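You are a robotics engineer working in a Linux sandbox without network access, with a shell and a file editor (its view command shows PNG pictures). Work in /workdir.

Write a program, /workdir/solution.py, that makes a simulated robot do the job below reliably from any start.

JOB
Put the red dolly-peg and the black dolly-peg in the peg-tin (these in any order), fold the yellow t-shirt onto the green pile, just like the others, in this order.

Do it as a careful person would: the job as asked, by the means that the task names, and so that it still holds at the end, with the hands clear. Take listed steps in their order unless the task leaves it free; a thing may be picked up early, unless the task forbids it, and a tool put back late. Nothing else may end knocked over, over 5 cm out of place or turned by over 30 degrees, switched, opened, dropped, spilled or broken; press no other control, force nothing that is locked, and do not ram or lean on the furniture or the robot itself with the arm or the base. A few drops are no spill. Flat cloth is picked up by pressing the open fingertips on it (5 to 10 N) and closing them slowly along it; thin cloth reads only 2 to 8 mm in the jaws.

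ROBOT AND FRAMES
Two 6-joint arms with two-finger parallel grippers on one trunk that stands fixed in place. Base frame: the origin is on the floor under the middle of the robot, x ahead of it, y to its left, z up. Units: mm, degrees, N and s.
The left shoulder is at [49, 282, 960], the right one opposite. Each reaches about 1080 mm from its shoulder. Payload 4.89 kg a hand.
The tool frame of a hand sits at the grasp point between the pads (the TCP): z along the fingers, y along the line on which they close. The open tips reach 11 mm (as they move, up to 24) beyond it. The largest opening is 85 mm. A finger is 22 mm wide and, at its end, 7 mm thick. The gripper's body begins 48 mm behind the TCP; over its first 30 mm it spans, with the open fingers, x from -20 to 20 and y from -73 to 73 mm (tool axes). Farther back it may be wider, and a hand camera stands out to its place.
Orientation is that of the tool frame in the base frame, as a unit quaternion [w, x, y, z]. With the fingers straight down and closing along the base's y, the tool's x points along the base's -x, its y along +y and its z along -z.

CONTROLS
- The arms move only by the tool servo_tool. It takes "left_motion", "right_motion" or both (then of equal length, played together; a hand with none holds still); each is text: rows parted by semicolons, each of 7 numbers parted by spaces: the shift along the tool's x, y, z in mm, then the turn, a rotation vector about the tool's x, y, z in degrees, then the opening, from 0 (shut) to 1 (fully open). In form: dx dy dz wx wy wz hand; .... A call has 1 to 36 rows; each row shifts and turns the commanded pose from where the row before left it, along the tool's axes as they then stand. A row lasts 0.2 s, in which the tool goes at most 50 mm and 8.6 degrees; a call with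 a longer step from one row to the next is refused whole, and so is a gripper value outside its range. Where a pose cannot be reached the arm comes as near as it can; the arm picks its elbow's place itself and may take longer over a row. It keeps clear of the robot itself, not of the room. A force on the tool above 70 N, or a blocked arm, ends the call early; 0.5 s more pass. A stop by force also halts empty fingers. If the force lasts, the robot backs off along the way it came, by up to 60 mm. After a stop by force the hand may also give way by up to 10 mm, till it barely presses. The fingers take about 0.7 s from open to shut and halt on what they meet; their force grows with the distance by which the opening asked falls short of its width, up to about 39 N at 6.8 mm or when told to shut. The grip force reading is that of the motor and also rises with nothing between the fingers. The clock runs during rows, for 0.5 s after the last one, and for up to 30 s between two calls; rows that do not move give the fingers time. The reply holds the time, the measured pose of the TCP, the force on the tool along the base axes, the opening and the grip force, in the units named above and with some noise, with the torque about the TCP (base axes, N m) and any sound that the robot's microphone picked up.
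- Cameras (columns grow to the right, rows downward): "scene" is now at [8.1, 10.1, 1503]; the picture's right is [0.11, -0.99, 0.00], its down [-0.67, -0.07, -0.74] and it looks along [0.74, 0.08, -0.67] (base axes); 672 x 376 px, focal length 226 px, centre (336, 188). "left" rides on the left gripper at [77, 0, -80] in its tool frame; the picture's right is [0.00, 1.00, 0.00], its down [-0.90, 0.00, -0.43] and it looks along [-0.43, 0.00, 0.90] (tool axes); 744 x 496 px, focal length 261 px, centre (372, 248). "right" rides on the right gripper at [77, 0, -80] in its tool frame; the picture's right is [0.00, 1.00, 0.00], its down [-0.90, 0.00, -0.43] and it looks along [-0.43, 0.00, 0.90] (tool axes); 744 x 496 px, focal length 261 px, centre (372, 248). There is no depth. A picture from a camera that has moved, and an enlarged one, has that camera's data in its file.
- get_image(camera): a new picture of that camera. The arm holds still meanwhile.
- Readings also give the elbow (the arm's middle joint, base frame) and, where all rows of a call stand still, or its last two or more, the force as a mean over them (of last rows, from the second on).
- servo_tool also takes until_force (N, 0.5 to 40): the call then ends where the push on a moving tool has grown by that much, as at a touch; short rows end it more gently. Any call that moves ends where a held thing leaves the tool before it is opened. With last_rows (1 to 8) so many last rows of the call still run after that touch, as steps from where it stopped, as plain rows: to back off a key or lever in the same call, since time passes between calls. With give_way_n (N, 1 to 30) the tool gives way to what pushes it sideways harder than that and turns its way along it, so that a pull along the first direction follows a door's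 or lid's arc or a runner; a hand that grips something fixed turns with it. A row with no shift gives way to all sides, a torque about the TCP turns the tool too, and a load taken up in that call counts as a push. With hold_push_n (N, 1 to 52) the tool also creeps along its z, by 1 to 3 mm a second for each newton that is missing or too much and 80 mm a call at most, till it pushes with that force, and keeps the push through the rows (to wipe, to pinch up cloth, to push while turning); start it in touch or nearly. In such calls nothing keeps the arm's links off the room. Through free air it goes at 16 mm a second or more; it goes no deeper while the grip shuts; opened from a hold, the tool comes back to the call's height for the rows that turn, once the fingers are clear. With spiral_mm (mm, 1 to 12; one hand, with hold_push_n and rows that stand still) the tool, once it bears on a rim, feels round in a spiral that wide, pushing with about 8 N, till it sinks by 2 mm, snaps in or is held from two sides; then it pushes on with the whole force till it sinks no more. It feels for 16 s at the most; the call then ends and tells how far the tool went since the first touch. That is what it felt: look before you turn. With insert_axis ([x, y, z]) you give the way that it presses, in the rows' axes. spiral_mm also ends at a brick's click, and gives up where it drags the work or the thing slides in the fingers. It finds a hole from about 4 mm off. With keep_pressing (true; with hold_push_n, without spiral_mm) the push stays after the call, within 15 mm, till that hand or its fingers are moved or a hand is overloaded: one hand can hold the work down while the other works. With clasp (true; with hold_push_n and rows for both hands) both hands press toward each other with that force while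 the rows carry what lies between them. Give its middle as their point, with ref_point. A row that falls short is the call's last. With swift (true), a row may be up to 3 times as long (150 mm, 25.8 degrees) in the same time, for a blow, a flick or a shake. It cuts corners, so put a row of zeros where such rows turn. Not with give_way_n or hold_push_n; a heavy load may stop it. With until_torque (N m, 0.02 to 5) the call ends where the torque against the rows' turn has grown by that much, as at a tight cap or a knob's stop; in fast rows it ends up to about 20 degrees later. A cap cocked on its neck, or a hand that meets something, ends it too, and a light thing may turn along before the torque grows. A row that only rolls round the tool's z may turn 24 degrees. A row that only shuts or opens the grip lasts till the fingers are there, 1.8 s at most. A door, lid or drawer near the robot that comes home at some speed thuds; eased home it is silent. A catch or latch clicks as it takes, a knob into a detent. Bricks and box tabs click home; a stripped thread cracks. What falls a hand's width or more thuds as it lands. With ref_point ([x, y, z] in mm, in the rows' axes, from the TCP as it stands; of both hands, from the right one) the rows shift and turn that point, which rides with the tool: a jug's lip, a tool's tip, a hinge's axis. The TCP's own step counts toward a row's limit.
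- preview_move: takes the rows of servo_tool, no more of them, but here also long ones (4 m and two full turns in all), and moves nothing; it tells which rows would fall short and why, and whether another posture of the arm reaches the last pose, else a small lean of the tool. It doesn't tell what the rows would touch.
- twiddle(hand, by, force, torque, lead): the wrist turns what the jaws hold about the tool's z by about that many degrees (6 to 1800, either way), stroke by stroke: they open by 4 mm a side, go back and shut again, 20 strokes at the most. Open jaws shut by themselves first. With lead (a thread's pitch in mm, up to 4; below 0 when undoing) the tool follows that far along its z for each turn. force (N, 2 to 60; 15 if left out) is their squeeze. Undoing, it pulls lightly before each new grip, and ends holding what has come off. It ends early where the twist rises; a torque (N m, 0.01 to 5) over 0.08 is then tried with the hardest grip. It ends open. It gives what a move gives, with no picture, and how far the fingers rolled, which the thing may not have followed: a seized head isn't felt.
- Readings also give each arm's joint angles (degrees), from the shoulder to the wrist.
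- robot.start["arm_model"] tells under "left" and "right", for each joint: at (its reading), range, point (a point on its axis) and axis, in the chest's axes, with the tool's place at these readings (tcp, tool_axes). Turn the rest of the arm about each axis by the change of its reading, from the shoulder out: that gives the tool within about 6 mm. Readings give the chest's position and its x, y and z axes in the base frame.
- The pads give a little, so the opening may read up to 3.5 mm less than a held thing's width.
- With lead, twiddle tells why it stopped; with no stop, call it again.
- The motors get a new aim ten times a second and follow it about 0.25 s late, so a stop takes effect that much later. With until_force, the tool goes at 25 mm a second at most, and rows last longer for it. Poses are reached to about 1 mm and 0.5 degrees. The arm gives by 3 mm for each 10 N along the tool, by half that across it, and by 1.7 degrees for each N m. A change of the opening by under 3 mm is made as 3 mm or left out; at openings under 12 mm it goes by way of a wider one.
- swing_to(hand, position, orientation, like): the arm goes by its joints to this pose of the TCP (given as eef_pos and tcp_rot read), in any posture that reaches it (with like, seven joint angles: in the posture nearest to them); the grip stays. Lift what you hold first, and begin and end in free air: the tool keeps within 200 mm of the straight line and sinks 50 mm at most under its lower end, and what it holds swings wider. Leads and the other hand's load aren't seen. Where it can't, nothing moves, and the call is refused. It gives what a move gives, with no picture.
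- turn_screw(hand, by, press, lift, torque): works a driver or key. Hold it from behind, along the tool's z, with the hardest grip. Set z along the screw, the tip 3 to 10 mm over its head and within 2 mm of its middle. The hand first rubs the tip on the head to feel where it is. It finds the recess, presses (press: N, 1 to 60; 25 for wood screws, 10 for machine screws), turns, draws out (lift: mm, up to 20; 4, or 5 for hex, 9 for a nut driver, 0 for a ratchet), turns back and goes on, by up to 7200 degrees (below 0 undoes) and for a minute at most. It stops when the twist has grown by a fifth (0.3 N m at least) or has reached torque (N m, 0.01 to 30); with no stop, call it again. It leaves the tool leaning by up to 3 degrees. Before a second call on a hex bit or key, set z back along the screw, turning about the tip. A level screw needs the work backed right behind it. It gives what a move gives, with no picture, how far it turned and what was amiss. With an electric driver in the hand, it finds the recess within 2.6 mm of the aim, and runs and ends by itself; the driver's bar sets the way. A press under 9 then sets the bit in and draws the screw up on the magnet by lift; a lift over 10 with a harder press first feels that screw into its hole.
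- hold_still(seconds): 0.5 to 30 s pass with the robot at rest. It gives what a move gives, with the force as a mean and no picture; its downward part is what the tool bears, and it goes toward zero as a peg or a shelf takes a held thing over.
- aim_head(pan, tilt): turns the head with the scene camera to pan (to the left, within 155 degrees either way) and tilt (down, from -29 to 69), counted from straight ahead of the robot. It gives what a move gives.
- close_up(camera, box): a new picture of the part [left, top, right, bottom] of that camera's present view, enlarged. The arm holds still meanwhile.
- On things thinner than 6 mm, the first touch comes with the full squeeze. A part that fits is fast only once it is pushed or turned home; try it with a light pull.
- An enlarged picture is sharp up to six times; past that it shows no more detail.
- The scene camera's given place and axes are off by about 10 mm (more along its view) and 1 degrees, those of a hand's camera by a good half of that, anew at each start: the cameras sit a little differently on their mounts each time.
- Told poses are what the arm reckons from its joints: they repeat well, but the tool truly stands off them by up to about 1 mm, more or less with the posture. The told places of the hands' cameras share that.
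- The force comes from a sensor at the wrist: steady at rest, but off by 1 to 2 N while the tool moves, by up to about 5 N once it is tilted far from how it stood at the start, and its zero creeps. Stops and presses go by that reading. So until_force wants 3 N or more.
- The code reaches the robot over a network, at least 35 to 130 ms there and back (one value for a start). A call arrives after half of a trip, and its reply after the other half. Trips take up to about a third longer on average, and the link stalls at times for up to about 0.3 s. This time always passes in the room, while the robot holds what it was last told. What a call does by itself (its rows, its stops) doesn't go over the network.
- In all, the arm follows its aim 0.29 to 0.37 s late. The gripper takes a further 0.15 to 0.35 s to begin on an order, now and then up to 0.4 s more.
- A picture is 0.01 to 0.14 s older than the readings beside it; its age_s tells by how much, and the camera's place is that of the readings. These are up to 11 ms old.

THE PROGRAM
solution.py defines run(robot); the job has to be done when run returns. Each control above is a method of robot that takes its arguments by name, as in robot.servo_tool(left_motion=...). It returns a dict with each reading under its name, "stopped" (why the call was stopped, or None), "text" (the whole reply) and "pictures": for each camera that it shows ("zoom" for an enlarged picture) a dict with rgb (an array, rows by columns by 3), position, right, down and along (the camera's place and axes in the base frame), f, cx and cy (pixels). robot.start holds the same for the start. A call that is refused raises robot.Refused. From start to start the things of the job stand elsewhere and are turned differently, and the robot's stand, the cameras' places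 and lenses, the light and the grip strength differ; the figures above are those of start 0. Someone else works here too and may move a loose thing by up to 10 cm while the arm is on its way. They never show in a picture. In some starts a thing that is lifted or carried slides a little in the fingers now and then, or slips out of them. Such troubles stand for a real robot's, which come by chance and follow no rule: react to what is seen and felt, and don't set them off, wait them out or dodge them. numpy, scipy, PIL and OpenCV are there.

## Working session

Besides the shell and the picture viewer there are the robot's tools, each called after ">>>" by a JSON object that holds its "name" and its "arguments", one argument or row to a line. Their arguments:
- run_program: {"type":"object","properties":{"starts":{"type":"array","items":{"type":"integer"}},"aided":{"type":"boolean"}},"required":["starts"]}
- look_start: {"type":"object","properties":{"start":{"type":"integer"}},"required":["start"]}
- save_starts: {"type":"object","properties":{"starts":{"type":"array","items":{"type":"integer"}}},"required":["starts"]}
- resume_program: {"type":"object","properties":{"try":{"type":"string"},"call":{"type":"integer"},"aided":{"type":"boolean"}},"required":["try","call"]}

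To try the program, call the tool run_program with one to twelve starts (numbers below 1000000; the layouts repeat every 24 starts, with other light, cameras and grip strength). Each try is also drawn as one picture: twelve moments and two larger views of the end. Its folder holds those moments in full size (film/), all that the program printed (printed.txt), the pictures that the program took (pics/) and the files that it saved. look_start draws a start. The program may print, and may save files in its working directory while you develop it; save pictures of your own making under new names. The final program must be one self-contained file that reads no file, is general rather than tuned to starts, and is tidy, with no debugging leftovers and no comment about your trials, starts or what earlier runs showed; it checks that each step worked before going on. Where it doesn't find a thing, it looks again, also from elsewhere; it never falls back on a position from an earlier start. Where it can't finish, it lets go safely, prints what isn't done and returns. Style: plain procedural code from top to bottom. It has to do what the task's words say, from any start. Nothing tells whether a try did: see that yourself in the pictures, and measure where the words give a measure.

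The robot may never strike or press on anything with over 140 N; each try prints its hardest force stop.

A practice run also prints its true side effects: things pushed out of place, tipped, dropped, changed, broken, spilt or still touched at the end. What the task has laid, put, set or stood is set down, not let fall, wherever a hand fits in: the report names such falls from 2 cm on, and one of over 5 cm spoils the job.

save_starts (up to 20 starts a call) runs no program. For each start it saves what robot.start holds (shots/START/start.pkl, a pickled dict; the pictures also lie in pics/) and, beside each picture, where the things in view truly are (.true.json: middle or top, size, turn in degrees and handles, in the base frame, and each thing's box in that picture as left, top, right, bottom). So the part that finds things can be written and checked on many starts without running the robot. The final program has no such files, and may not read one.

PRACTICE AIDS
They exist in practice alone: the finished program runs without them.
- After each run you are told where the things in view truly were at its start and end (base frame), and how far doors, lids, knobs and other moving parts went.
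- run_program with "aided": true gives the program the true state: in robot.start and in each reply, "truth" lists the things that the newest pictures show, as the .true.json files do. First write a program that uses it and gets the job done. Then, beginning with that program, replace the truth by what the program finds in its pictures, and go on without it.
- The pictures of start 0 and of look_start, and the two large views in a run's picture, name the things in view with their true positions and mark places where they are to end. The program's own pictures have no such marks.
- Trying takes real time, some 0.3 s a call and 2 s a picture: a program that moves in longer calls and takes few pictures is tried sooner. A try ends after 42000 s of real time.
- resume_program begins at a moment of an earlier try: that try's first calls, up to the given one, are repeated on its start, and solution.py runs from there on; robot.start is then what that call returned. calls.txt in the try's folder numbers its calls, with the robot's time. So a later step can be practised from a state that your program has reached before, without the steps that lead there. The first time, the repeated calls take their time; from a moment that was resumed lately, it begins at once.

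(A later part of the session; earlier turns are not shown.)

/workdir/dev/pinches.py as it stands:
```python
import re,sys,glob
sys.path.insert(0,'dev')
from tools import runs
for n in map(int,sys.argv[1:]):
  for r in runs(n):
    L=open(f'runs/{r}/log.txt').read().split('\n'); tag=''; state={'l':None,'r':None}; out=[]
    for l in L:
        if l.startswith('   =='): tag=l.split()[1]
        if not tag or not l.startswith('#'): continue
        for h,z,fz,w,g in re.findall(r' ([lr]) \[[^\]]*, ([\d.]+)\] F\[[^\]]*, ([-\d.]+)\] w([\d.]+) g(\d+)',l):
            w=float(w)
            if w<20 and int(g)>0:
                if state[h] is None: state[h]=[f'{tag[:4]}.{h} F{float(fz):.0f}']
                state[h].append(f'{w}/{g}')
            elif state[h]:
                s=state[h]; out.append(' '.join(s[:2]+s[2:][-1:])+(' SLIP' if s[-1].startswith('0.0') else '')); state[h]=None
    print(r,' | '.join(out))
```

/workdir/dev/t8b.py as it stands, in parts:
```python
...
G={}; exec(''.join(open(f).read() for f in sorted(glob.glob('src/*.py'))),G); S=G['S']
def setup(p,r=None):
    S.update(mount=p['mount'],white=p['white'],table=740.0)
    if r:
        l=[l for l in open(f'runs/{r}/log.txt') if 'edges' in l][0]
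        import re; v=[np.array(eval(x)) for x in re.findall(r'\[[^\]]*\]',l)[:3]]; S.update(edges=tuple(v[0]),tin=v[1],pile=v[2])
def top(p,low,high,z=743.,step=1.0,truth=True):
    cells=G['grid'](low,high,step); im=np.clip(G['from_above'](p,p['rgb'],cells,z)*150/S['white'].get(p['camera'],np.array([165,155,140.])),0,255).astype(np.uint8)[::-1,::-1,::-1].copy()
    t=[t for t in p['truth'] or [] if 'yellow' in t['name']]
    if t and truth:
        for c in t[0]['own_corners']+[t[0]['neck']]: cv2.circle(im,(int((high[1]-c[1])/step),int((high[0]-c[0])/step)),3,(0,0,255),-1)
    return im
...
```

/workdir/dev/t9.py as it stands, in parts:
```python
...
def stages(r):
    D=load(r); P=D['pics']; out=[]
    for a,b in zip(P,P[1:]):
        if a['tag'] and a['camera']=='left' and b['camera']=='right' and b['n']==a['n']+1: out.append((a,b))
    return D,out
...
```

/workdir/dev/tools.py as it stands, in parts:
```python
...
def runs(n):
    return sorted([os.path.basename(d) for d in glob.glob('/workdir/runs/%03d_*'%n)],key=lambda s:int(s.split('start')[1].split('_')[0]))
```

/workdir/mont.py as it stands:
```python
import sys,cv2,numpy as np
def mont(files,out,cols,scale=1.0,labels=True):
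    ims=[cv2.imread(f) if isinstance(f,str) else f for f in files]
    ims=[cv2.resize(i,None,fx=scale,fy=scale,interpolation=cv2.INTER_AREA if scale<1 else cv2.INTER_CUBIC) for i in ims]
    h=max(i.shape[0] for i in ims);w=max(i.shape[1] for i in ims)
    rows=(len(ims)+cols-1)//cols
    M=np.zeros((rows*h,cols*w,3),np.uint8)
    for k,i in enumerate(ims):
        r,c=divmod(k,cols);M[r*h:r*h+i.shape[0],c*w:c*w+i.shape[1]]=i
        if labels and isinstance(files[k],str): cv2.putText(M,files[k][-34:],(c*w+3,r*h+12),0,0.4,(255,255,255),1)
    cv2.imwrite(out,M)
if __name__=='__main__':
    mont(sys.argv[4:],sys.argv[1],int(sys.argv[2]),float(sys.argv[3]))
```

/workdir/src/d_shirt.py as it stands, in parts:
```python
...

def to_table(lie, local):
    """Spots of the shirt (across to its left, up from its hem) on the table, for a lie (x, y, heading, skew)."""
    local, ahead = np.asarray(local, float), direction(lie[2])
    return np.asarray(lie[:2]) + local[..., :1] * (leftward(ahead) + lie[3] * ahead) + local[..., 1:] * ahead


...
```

```bash
cd /workdir && cat dev/t9.py dev/t9b.py dev/tools.py | head -120; for k in 0 1 3 5 9 10 13 19 20 22; do echo $k $(grep '==' runs/013_start$k/log.txt | sed 's/.*== //' | tr '\n' ' '); done
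```

```text
from t8b import *
def stages(r):
    D=load(r); P=D['pics']; out=[]
    for a,b in zip(P,P[1:]):
        if a['tag'] and a['camera']=='left' and b['camera']=='right' and b['n']==a['n']+1: out.append((a,b))
    return D,out
def view(r,a,b,half=290,step=2.0,level=3.):
    setup(a,r); m=G['footprint']([a,b],level); cells=G['table_cells'](); c=cells[m].mean(0)
    low,high=(570,c[1]-half),(1090,c[1]+half)
    im=top(a,low,high,step=step)
    cv2.putText(im,r[9:]+' '+a['tag']+' #%d'%a['n'],(3,12),0,.45,(0,0,0)); return im
if __name__=='__main__':
    ims=[]
    for r in sys.argv[1:]:
        D,st=stages(r)
        ims+=[view(r,a,b) for a,b in st]
    mont(ims,'v/a.png',7)
from t9 import *
ims=[]
for r in sys.argv[1:]:
    D=load(r); ps=[p for p in D['pics'] if p['tag']=='transfer']
    print(r,[(p['n'],p['camera'],p['rgb'].shape) for p in ps])
    for p in ps:
        im=bgr(p,r[9:]+' #%d'%p['n']); h,w=im.shape[:2]
        if p['camera']=='right': im=im[:,122:622]
        s=min(380/im.shape[0],340/im.shape[1]); im=cv2.resize(im,None,fx=s,fy=s,interpolation=cv2.INTER_AREA)
        c=np.zeros((380,340,3),np.uint8); c[:im.shape[0],:im.shape[1]]=im; ims.append(c)
mont(ims,'v/a.png',6)
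import pickle,numpy as np,cv2,sys,glob,os
sys.path.insert(0,'/workdir')
from mont import mont
def load(d):
    D=pickle.load(open(f'/workdir/runs/{d}/pics.pkl','rb'))
    for p in D['pics']: p['rgb']=np.ascontiguousarray(cv2.imdecode(p['png'],1)[...,::-1])
    return D
def bgr(p,label=None):
    im=np.ascontiguousarray((p['rgb'] if isinstance(p,dict) else p)[...,::-1])
    if label is None and isinstance(p,dict): label='%d %s'%(p['n'],p['tag'])
    if label: cv2.putText(im,label,(4,22),0,.7,(0,0,0),4);cv2.putText(im,label,(4,22),0,.7,(255,255,255),1)
    return im
def runs(n):
    return sorted([os.path.basename(d) for d in glob.glob('/workdir/runs/%03d_*'%n)],key=lambda s:int(s.split('start')[1].split('_')[0]))
0 room heap tips tips sleeves hem side1 side-1 half fetch transfer home
1 room heap tips tips sleeves hem side1 side-1 half turn fetch transfer home
3 room heap tips tips sleeves hem side1 side-1 half turn fetch transfer home
5 room heap tips sleeves hem side1 side-1 half fetch transfer home
9 room heap tips sleeves hem side1 side-1 fetch transfer home
10 room heap tips tips sleeves hem tips sleeves sleeves tips sleeves hem side1 side-1 fetch transfer
13 room heap tips sleeves hem side1 side-1 half turn fetch transfer home
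19 room heap tips tips sleeves hem side1 side-1 half fetch transfer home
20 room heap tips tips sleeves hem side1 side-1 half turn fetch transfer home
22 room heap tips tips sleeves sleeves hem side1 side-1 half fetch transfer home
```

```bash
cd /workdir && python dev/t9b.py 013_start0 013_start5 013_start19 013_start22 && cp v/a.png v/b.png && python dev/t9b.py 013_start1 013_start13 013_start20 013_start9 && cat dev/t8b.py
```

```text
013_start0 [(130, 'scene', (376, 672, 3)), (131, 'left', (496, 744, 3)), (134, 'left', (496, 744, 3)), (135, 'right', (496, 744, 3)), (136, 'scene', (376, 672, 3))]
013_start5 [(129, 'scene', (376, 672, 3)), (130, 'left', (496, 744, 3)), (133, 'left', (496, 744, 3)), (134, 'right', (496, 744, 3)), (135, 'scene', (376, 672, 3))]
013_start19 [(152, 'scene', (376, 672, 3)), (153, 'left', (496, 744, 3)), (156, 'left', (496, 744, 3)), (157, 'right', (496, 744, 3)), (158, 'scene', (376, 672, 3))]
013_start22 [(177, 'scene', (376, 672, 3)), (178, 'left', (496, 744, 3)), (181, 'left', (496, 744, 3)), (182, 'right', (496, 744, 3)), (183, 'scene', (376, 672, 3))]
013_start1 [(149, 'scene', (376, 672, 3)), (150, 'left', (496, 744, 3)), (153, 'left', (496, 744, 3)), (154, 'right', (496, 744, 3)), (155, 'scene', (376, 672, 3))]
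013_start13 [(138, 'scene', (376, 672, 3)), (139, 'left', (496, 744, 3)), (142, 'left', (496, 744, 3)), (143, 'right', (496, 744, 3)), (144, 'scene', (376, 672, 3))]
013_start20 [(157, 'scene', (376, 672, 3)), (158, 'left', (496, 744, 3)), (161, 'left', (496, 744, 3)), (162, 'right', (496, 744, 3)), (163, 'scene', (376, 672, 3))]
013_start9 [(120, 'scene', (376, 672, 3)), (121, 'left', (496, 744, 3)), (124, 'left', (496, 744, 3)), (125, 'right', (496, 744, 3)), (126, 'scene', (376, 672, 3))]
import sys; sys.path.insert(0,'dev')
from tools import *
G={}; exec(''.join(open(f).read() for f in sorted(glob.glob('src/*.py'))),G); S=G['S']
def setup(p,r=None):
    S.update(mount=p['mount'],white=p['white'],table=740.0)
    if r:
        l=[l for l in open(f'runs/{r}/log.txt') if 'edges' in l][0]
        import re; v=[np.array(eval(x)) for x in re.findall(r'\[[^\]]*\]',l)[:3]]; S.update(edges=tuple(v[0]),tin=v[1],pile=v[2])
def top(p,low,high,z=743.,step=1.0,truth=True):
    cells=G['grid'](low,high,step); im=np.clip(G['from_above'](p,p['rgb'],cells,z)*150/S['white'].get(p['camera'],np.array([165,155,140.])),0,255).astype(np.uint8)[::-1,::-1,::-1].copy()
    t=[t for t in p['truth'] or [] if 'yellow' in t['name']]
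    if t and truth:
        for c in t[0]['own_corners']+[t[0]['neck']]: cv2.circle(im,(int((high[1]-c[1])/step),int((high[0]-c[0])/step)),3,(0,0,255),-1)
    return im
if __name__=='__main__':
    ims=[]
    for r in ('008_start3','008_start5','008_start13'):
        D=load(r); ps=[p for p in D['pics'] if p['camera']!='scene'][-2:]
        for p in ps: setup(p); ims.append(top(p,(580,-270),(1100,290)))
        p=[p for p in D['pics'] if p['tag'].startswith('hold') and p['camera']=='left'][-1]; ims.append(bgr(p)[:,92:652])
    mont(ims,'v/a.png',3)
```

View /workdir/v/b.png

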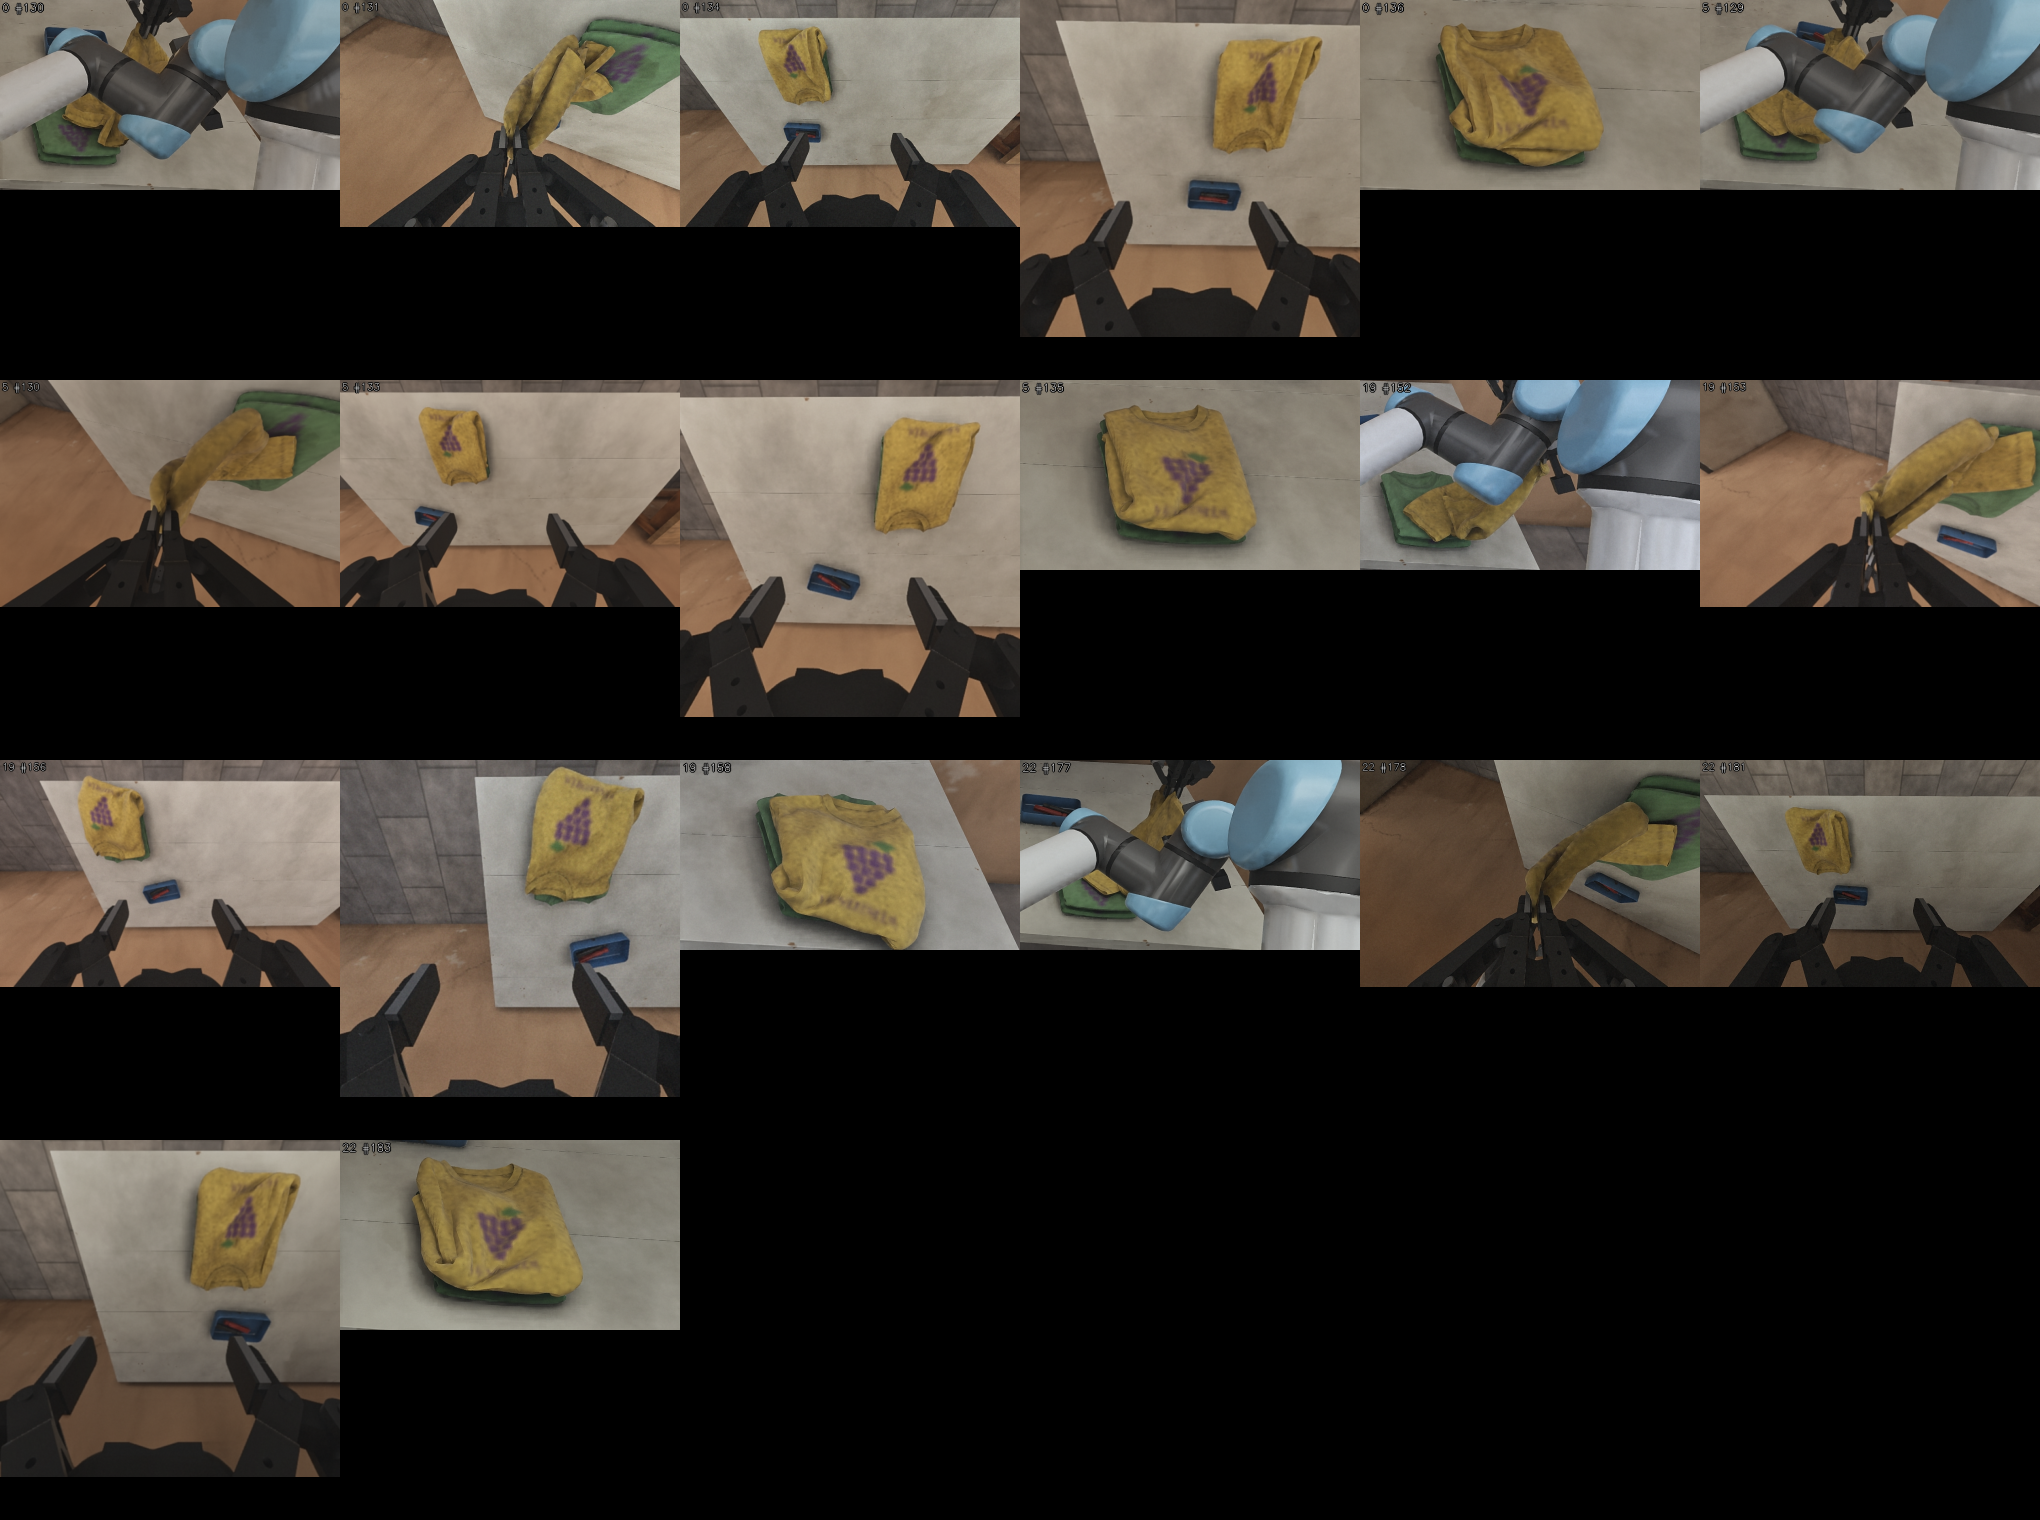

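View /workdir/v/a.png

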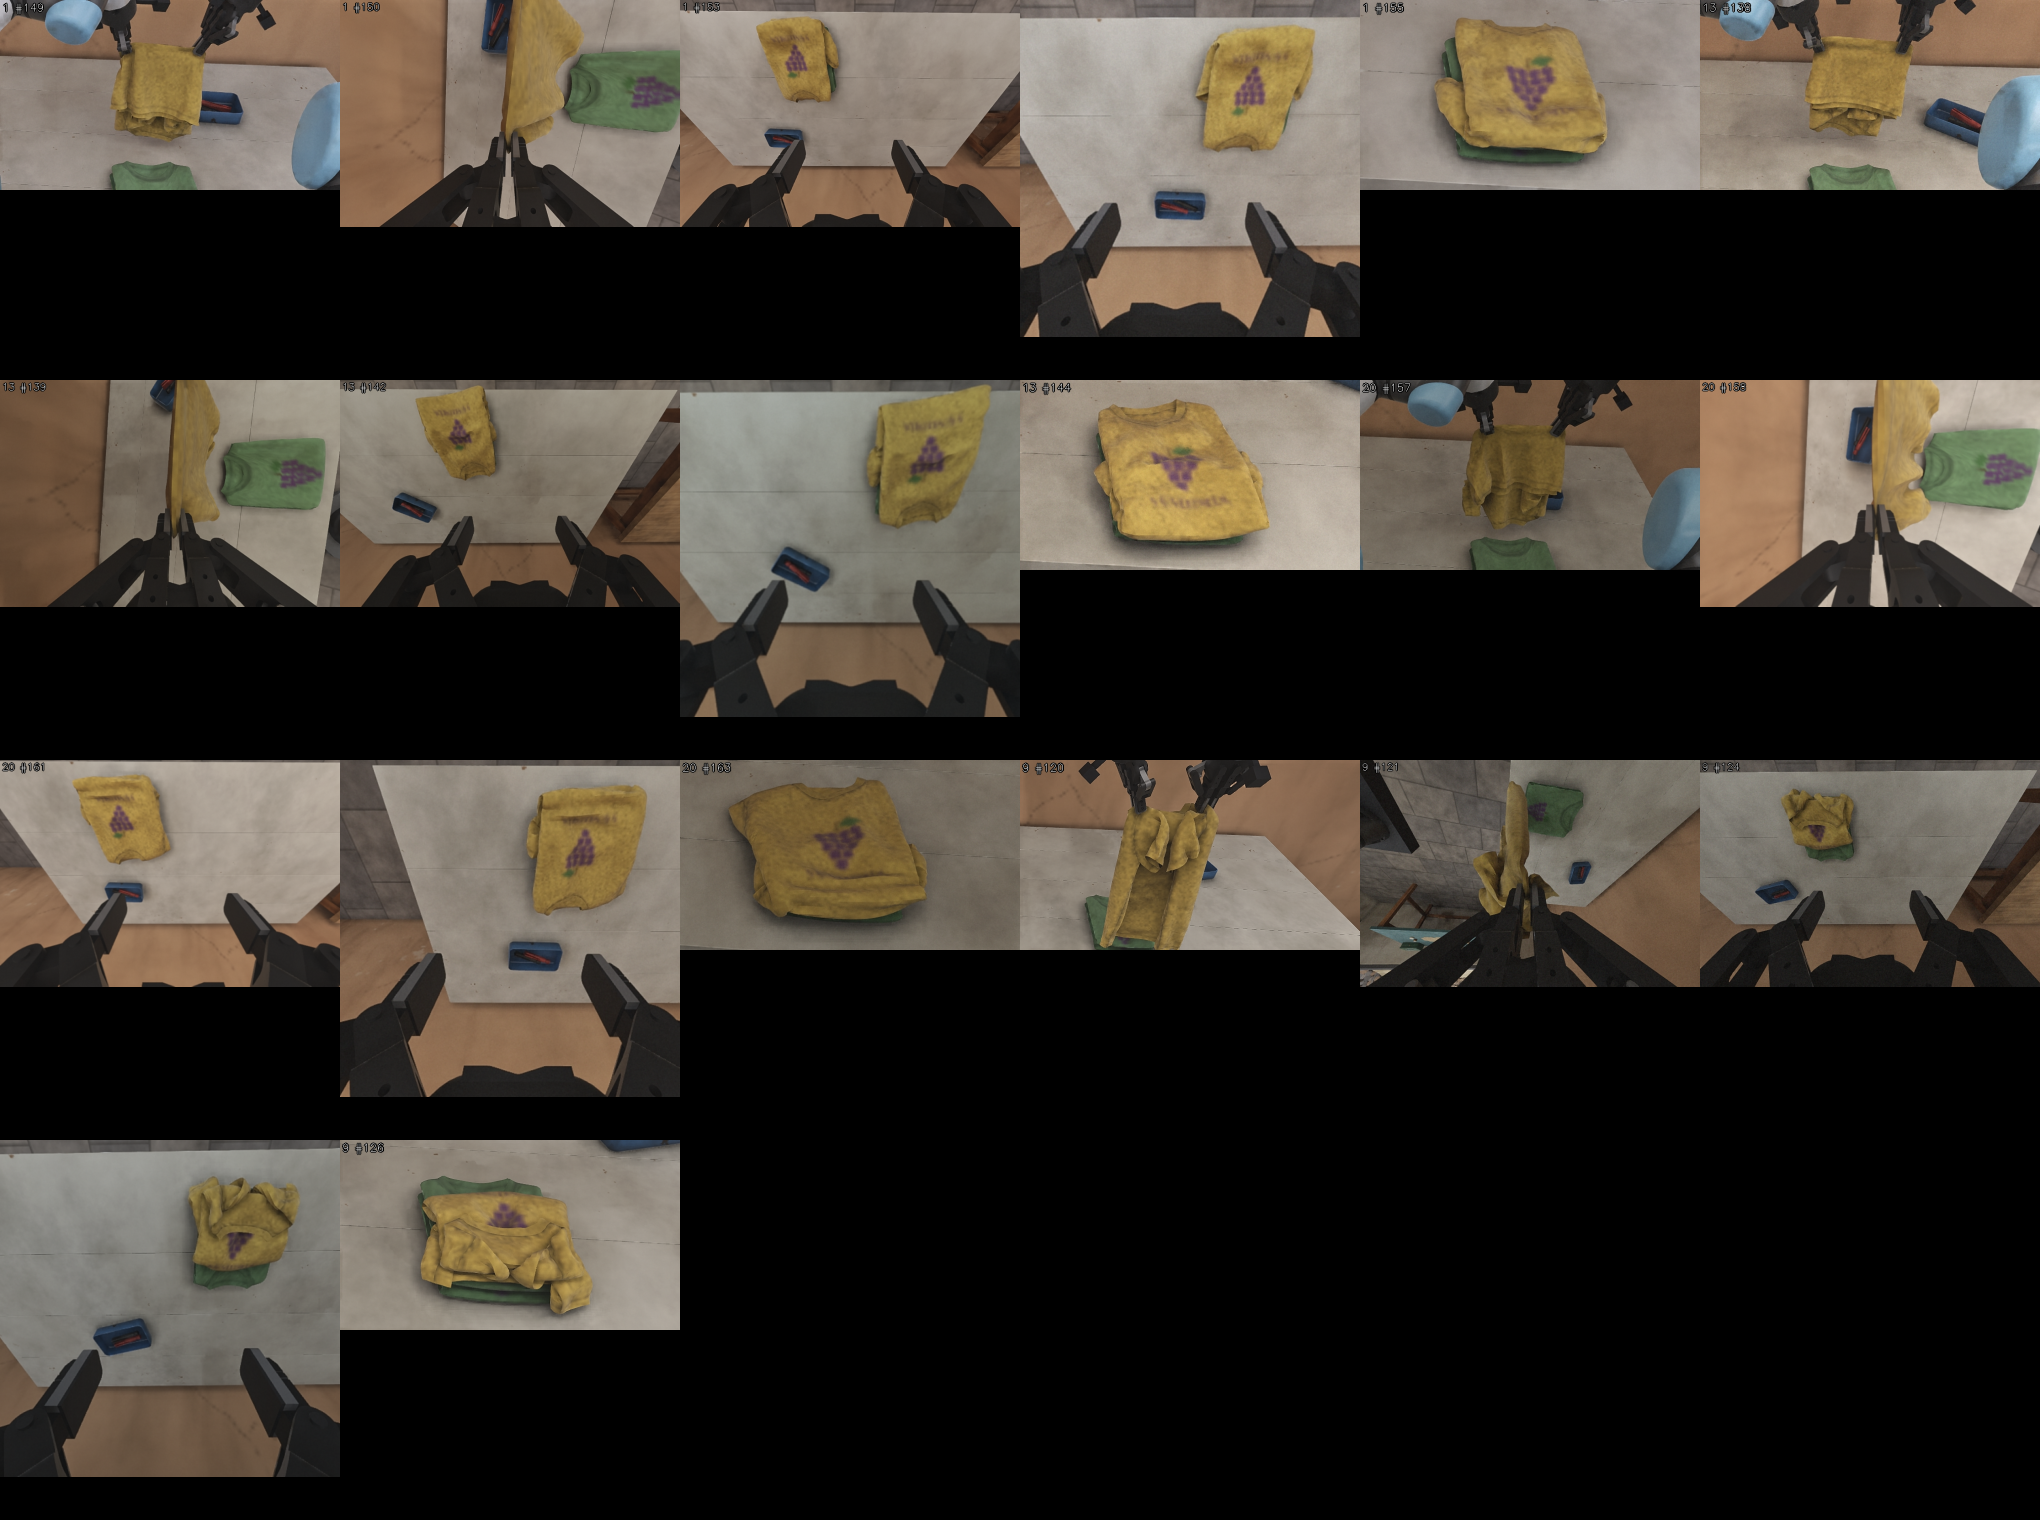

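```bash
cd /workdir && cat > dev/t12.py <<'E'
from t9 import *
import re
def fine(r,a,b,level,pile=None,size=340,cam=1):
    setup(a,r); m=G['footprint']([a,b],level); c=G['table_cells']()[m]; c=(c.max(0)+c.min(0))/2
    low,high=c-size/2,c+size/2-.01
    im=top((a,b)[cam],low,high,z=740+level,step=.85)
    if pile is not None:
        pts=G['to_table']([*pile[:3],0],[(94.5*i,114.5*j+7) for i,j in ((1,1),(1,-1),(-1,-1),(-1,1))])
        cv2.polylines(im,[((high-pts)[:,::-1]/.85).astype(np.int32)],True,(255,0,0),1)
    cv2.putText(im,r[4:]+' '+a['tag']+' #%d'%a['n'],(3,12),0,.45,(0,0,0)); return im
def pile_at(r,n):
    p=None
    for l in open(f'runs/{r}/log.txt'):
        if l.startswith('#%d '%n): return p
        if l.startswith('   pile'): p=np.array(eval(re.findall(r'\[[^\]]*\]',l)[0]))
if __name__=='__main__':
    ims=[]
    for r in sys.argv[1:]:
        D,st=stages(r); row=[]
        for a,b in st:
            if a['tag'] in('half','turn'): row.append(fine(r,a,b,12.))
            if a['tag']=='transfer': row.append(fine(r,a,b,52.,pile_at(r,a['n'])))
        row.append(fine(r,*st[-1],52.))
        p=[p for p in D['pics'] if p['camera']=='scene'][-1]; im=bgr(p,'')[:,120:552]; row.append(cv2.resize(im,(400,400)))
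        ims+=(row+[np.zeros_like(row[0])]*5)[:5 if len(row)>4 else 4]
    mont(ims,'v/a.png',5 if len(row)>4 else 4)
E
python dev/t12.py 013_start0 013_start5 013_start19 013_start22; cp v/a.png v/b.png; python dev/t12.py 013_start1 013_start13 013_start20
```

```text
(no output)
```

View /workdir/v/b.png

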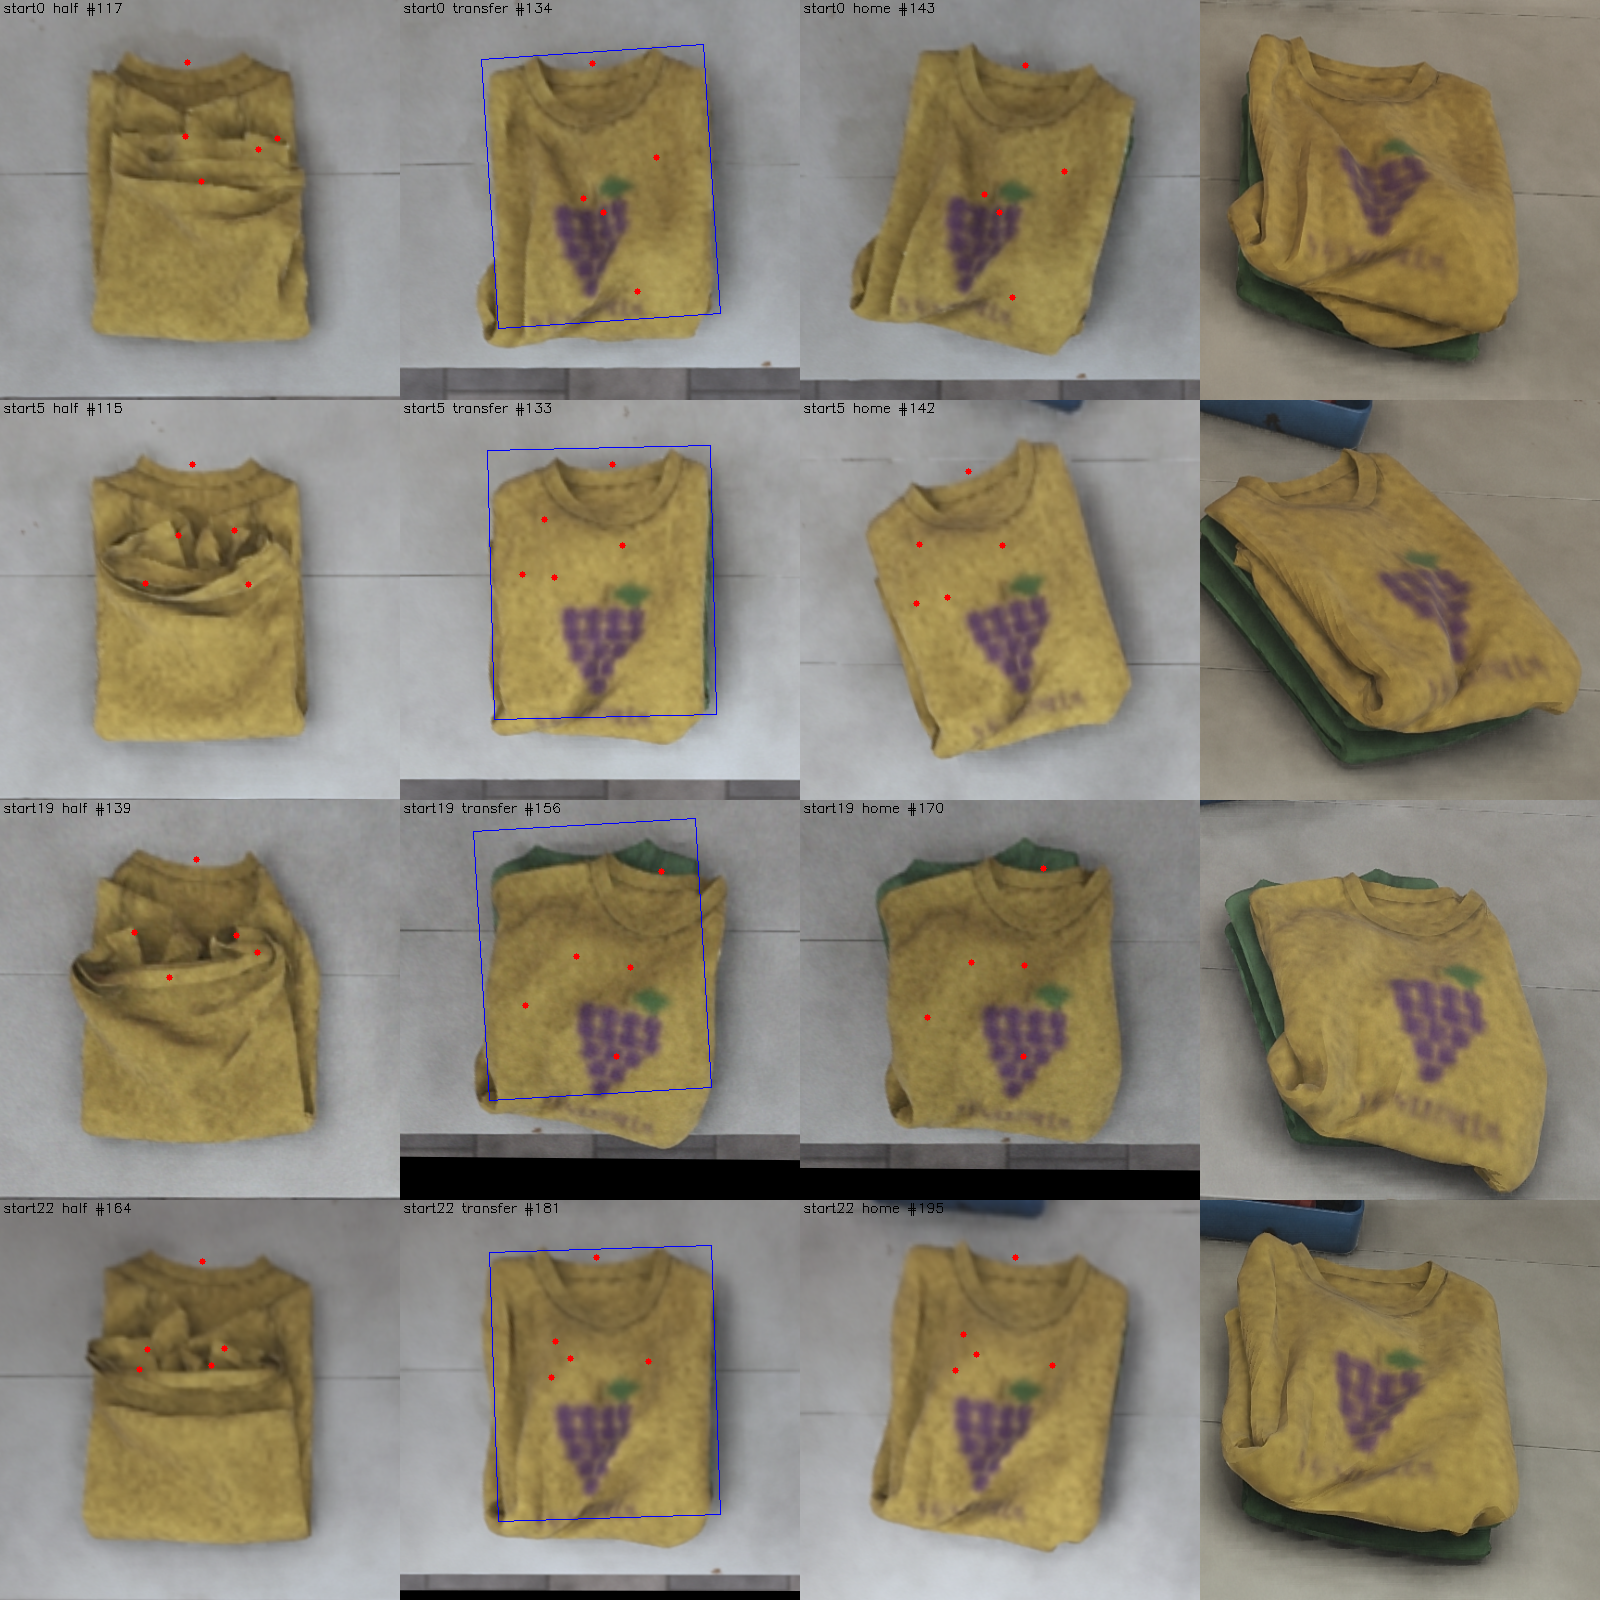

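View /workdir/v/a.png

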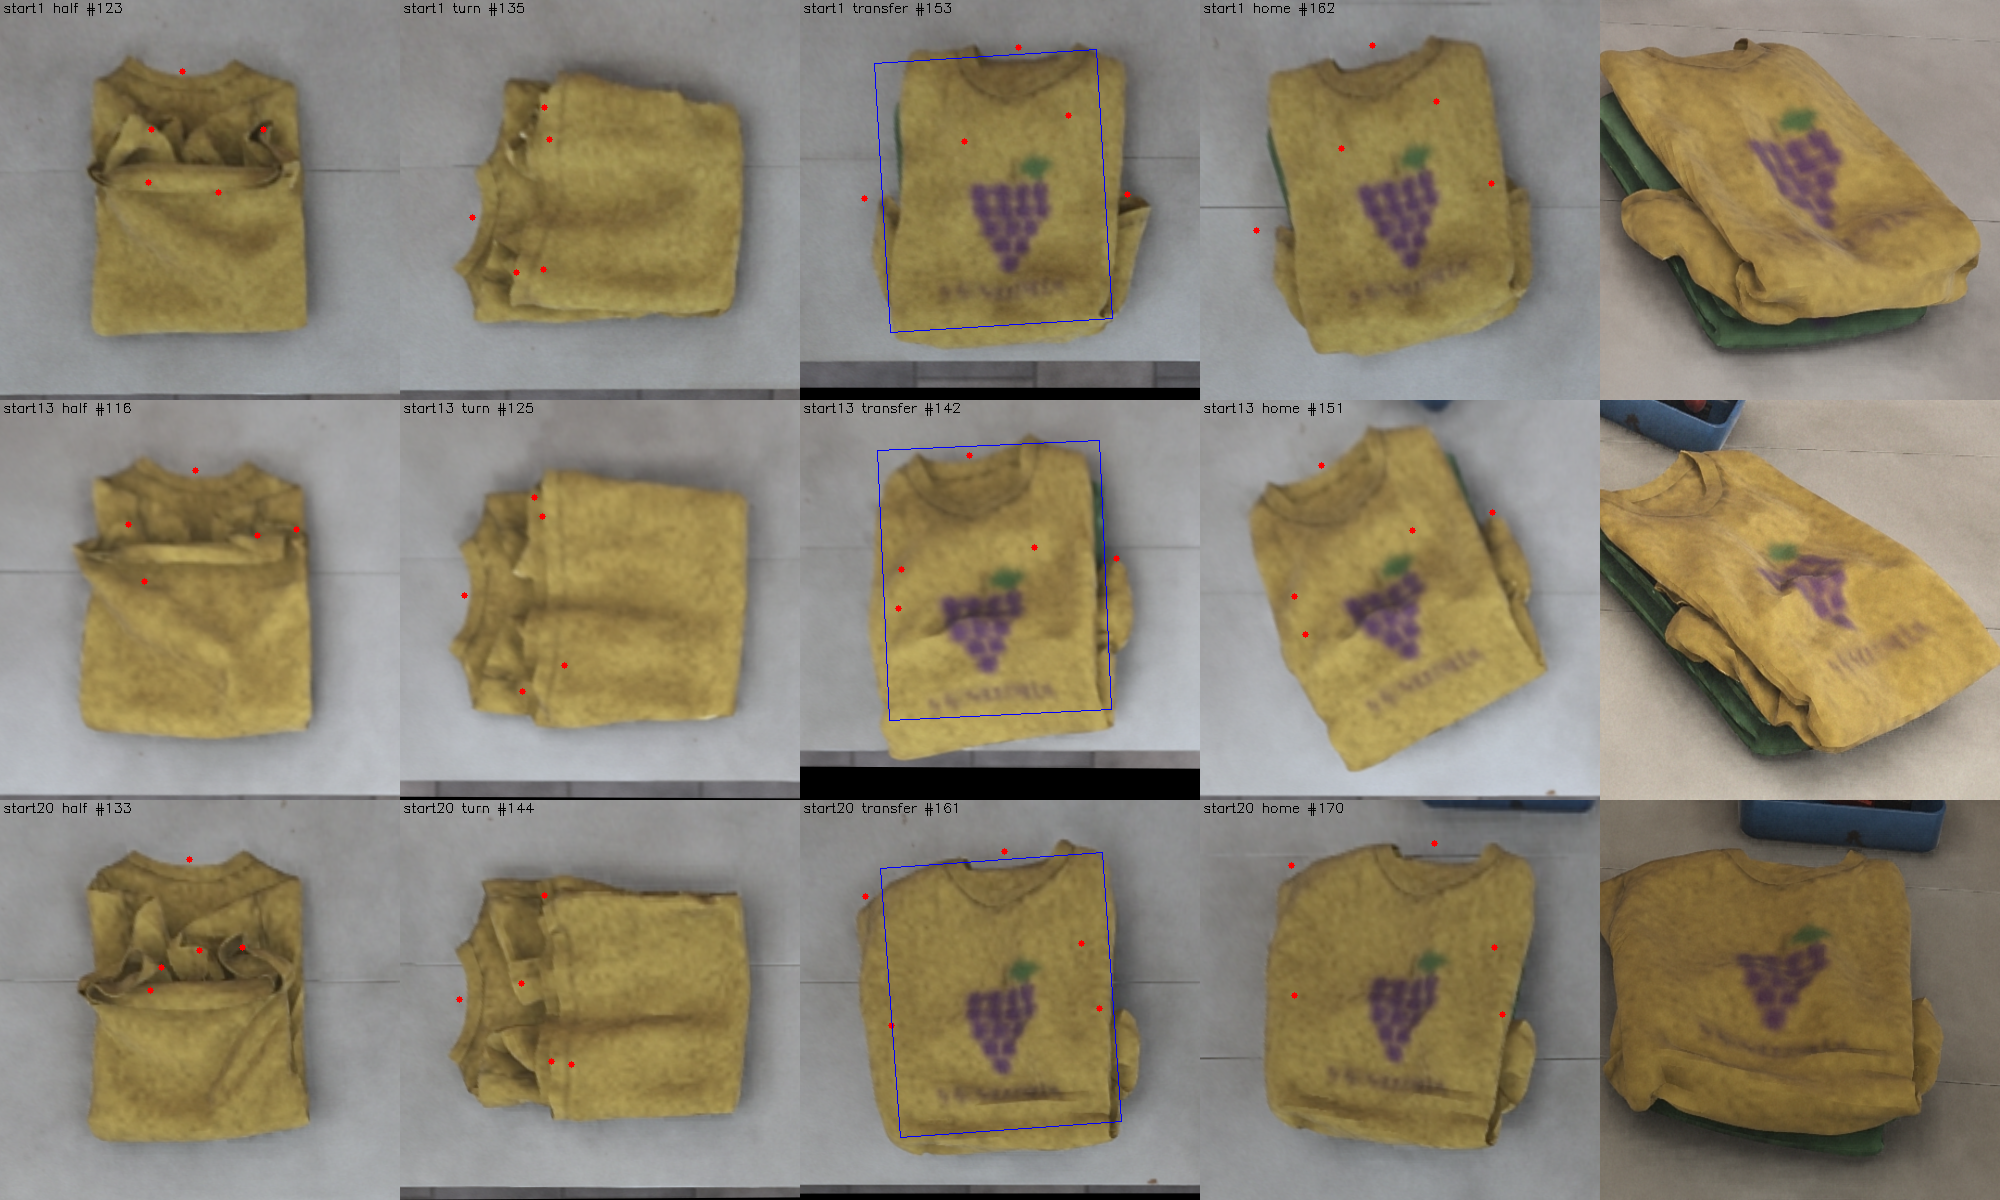

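```bash
cd /workdir && cat > dev/t13.py <<'E'
from t9 import *
for r in (runs(int(sys.argv[1])) if sys.argv[1].isdigit() else sys.argv[1:]):
    D,st=stages(r); out=[]
    for a,b in st:
        t=[t for t in b['truth'] or [] if 'yellow' in t['name']]
        if t and a['tag'] not in('room','fetch','heap','tips','sleeves'): out.append('%s %d/%d'%(a['tag'],t[0]['centre'][2]-740,t[0]['top_z']-740))
    print(r,out)
print(t)
E
python dev/t13.py 13; python dev/pinches.py 13 | cut -c1-250 | tail -40; python dev/t9.py 013_start0 013_start10 013_start19 013_start22
```

```text
013_start0 ['hem 5/29', 'side1 6/29', 'side-1 8/43', 'half 13/48', 'transfer 57/91', 'home 57/91', 'home 57/91']
013_start1 ['hem 4/26', 'side1 6/38', 'side-1 8/37', 'half 15/56', 'turn 14/50', 'transfer 52/81', 'home 52/81', 'home 52/81']
013_start3 ['hem 5/27', 'side1 6/41', 'side-1 8/41', 'half 14/50', 'turn 15/47', 'transfer 14/42', 'transfer 14/42', 'home 14/42', 'home 23/75', 'home 22/76', 'home 23/77', 'home 23/77']
013_start5 ['hem 5/29', 'side1 6/31', 'side-1 8/31', 'half 13/53', 'transfer 55/80', 'home 55/80', 'home 55/79']
013_start9 ['hem 5/27', 'side1 6/38', 'side-1 8/34', 'transfer 58/98', 'home 58/98', 'home 58/99', 'home 58/99']
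013_start10 ['hem 17/58', 'hem 5/28', 'side1 6/36', 'side-1 8/36']
013_start13 ['hem 5/28', 'side1 6/32', 'side-1 8/35', 'half 14/50', 'turn 11/40', 'transfer 56/85', 'home 56/85', 'home 56/85']
013_start19 ['hem 6/49', 'side1 7/49', 'side-1 8/37', 'half 13/49', 'transfer 52/83', 'home 52/83', 'home 52/83', 'home 52/83']
013_start20 ['hem 5/31', 'side1 6/36', 'side-1 8/34', 'half 14/55', 'turn 12/44', 'transfer 47/76', 'home 47/76', 'home 47/76']
013_start22 ['hem 5/33', 'side1 7/36', 'side-1 8/37', 'half 13/46', 'transfer 54/80', 'home 54/80', 'home 54/81', 'home 54/81']
[{'name': 'yellow harvest t-shirt', 'centre': [818.0, -241.0, 794.0], 'corners': [[935.0, -347.0, 785.0], [948.0, -172.0, 803.0], [739.0, -141.0, 798.0], [711.0, -316.0, 800.0]], 'top_z': 821.0, 'own_corners': [[886.0, -214.0, 791.0], [859.0, -290.0, 786.0], [855.0, -207.0, 783.0], [869.0, -225.0, 796.0]], 'lies_open': 0.31, 'neck': [951.0, -258.0, 783.0]}]
013_start0 tips.l F20 6.4/16 | tips.l F11 3.6/39 3.6/39 | tips.r F7 3.1/13 3.1/12 | slee.l F8 3.6/39 3.6/39 | slee.r F8 5.3/9 4.5/8 | hem.r F7 2.0/39 | hem.l F6 3.1/16 3.1/16 | hem.r F5 3.1/39 3.1/40 | side.l F8 5.6/8 | side.r F7 3.9/13 | side.l F7 4
013_start1 tips.l F16 6.9/21 | tips.l F18 4.3/26 4.0/26 | tips.r F9 6.3/11 4.3/25 | slee.l F7 4.0/26 4.0/26 | slee.r F5 5.0/6 3.3/26 | hem.r F6 1.7/26 | hem.l F4 4.3/5 3.6/26 | hem.r F3 5.6/4 5.3/3 | side.l F3 5.3/6 4.3/25 | side.r F6 5.0/6 3.6/26 | 
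013_start3 tips.l F21 6.5/14 5.3/21 | tips.l F6 4.8/5 3.6/21 | tips.r F10 6.5/6 4.3/21 | slee.l F3 5.3/5 3.6/21 | slee.r F9 5.5/12 4.8/21 | hem.l F6 4.1/5 3.1/21 | hem.r F6 2.4/5 1.7/20 | side.l F8 3.6/21 | side.r F9 4.1/21 | side.l F6 4.3/4 2.9/21 |
013_start5 tips.l F7 4.8/7 4.8/6 | tips.r F6 3.9/6 3.9/6 | slee.l F10 4.8/6 3.1/39 | slee.r F6 4.8/8 3.1/39 | hem.r F3 2.0/39 | hem.l F4 4.5/5 4.5/5 | hem.r F2 2.8/39 2.5/39 | side.l F8 5.3/5 3.6/39 | side.r F4 3.9/6 2.8/39 | side.l F10 4.8/7 3.6/39 
013_start9 tips.l F6 3.9/21 3.9/22 | tips.r F10 3.7/22 3.7/22 | slee.l F8 4.4/22 3.9/22 | slee.r F5 5.5/14 4.4/22 | hem.r F7 2.3/6 | hem.l F7 3.9/8 3.7/22 | hem.r F7 5.5/4 3.9/22 | side.l F4 4.4/22 | side.r F7 3.2/21 | side.l F8 3.2/21 | side.r F3 4.
013_start10 tips.l F20 6.0/17 | tips.l F7 4.1/25 4.1/25 | tips.r F9 7.6/9 6.4/7 | slee.l F6 4.8/8 4.1/7 | slee.r F11 4.3/25 4.1/24 | hem.r F5 2.4/4 2.4/4 | hem.l F7 4.8/4 4.3/4 | tips.l F4 4.1/6 3.2/4 | tips.r F7 3.6/8 3.6/8 | slee.l F5 3.2/7 3.2/6 |
013_start13 tips.l F5 4.8/9 4.4/8 | tips.r F7 4.4/35 4.4/35 | slee.l F10 4.1/35 3.7/35 | slee.r F7 4.1/10 4.1/10 | hem.l F5 3.3/9 3.3/10 | hem.r F4 3.0/4 1.9/35 | side.l F7 5.2/35 | side.r F6 4.1/6 | side.l F6 3.0/7 | side.r F6 2.2/35 | half.l F6 3.3
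013_start19 tips.l F23 8.1/13 | tips.l F6 4.8/7 4.4/6 | tips.r F9 6.3/12 4.8/32 | slee.l F10 6.7/20 5.9/17 | slee.r F4 4.4/32 4.4/32 | hem.r F3 2.2/8 | hem.l F6 4.1/9 4.1/9 | hem.r F3 4.4/4 4.4/5 | side.l F7 4.4/7 | side.r F7 4.1/32 | side.l F8 4.1/5
013_start20 tips.l F22 6.5/21 | tips.l F6 4.3/7 4.1/7 | tips.r F6 4.3/30 4.3/30 | slee.l F11 6.5/13 5.1/30 | slee.r F6 4.1/30 4.1/30 | hem.l F8 3.5/9 3.5/8 | hem.r F6 2.4/13 1.9/13 | side.l F6 5.9/14 | side.r F7 4.1/30 | side.l F7 4.1/6 | side.r F4 3
013_start22 tips.l F22 6.5/16 | tips.l F21 4.9/9 4.3/7 | tips.r F8 2.9/41 2.9/40 | slee.l F2 2.3/11 | slee.l F8 4.3/10 4.3/9 | slee.r F3 3.6/41 3.2/41 | hem.r F5 1.6/40 | hem.l F6 3.2/41 3.2/41 | hem.r F4 3.6/40 3.6/41 | side.l F7 4.3/5 | side.r F6 3
```

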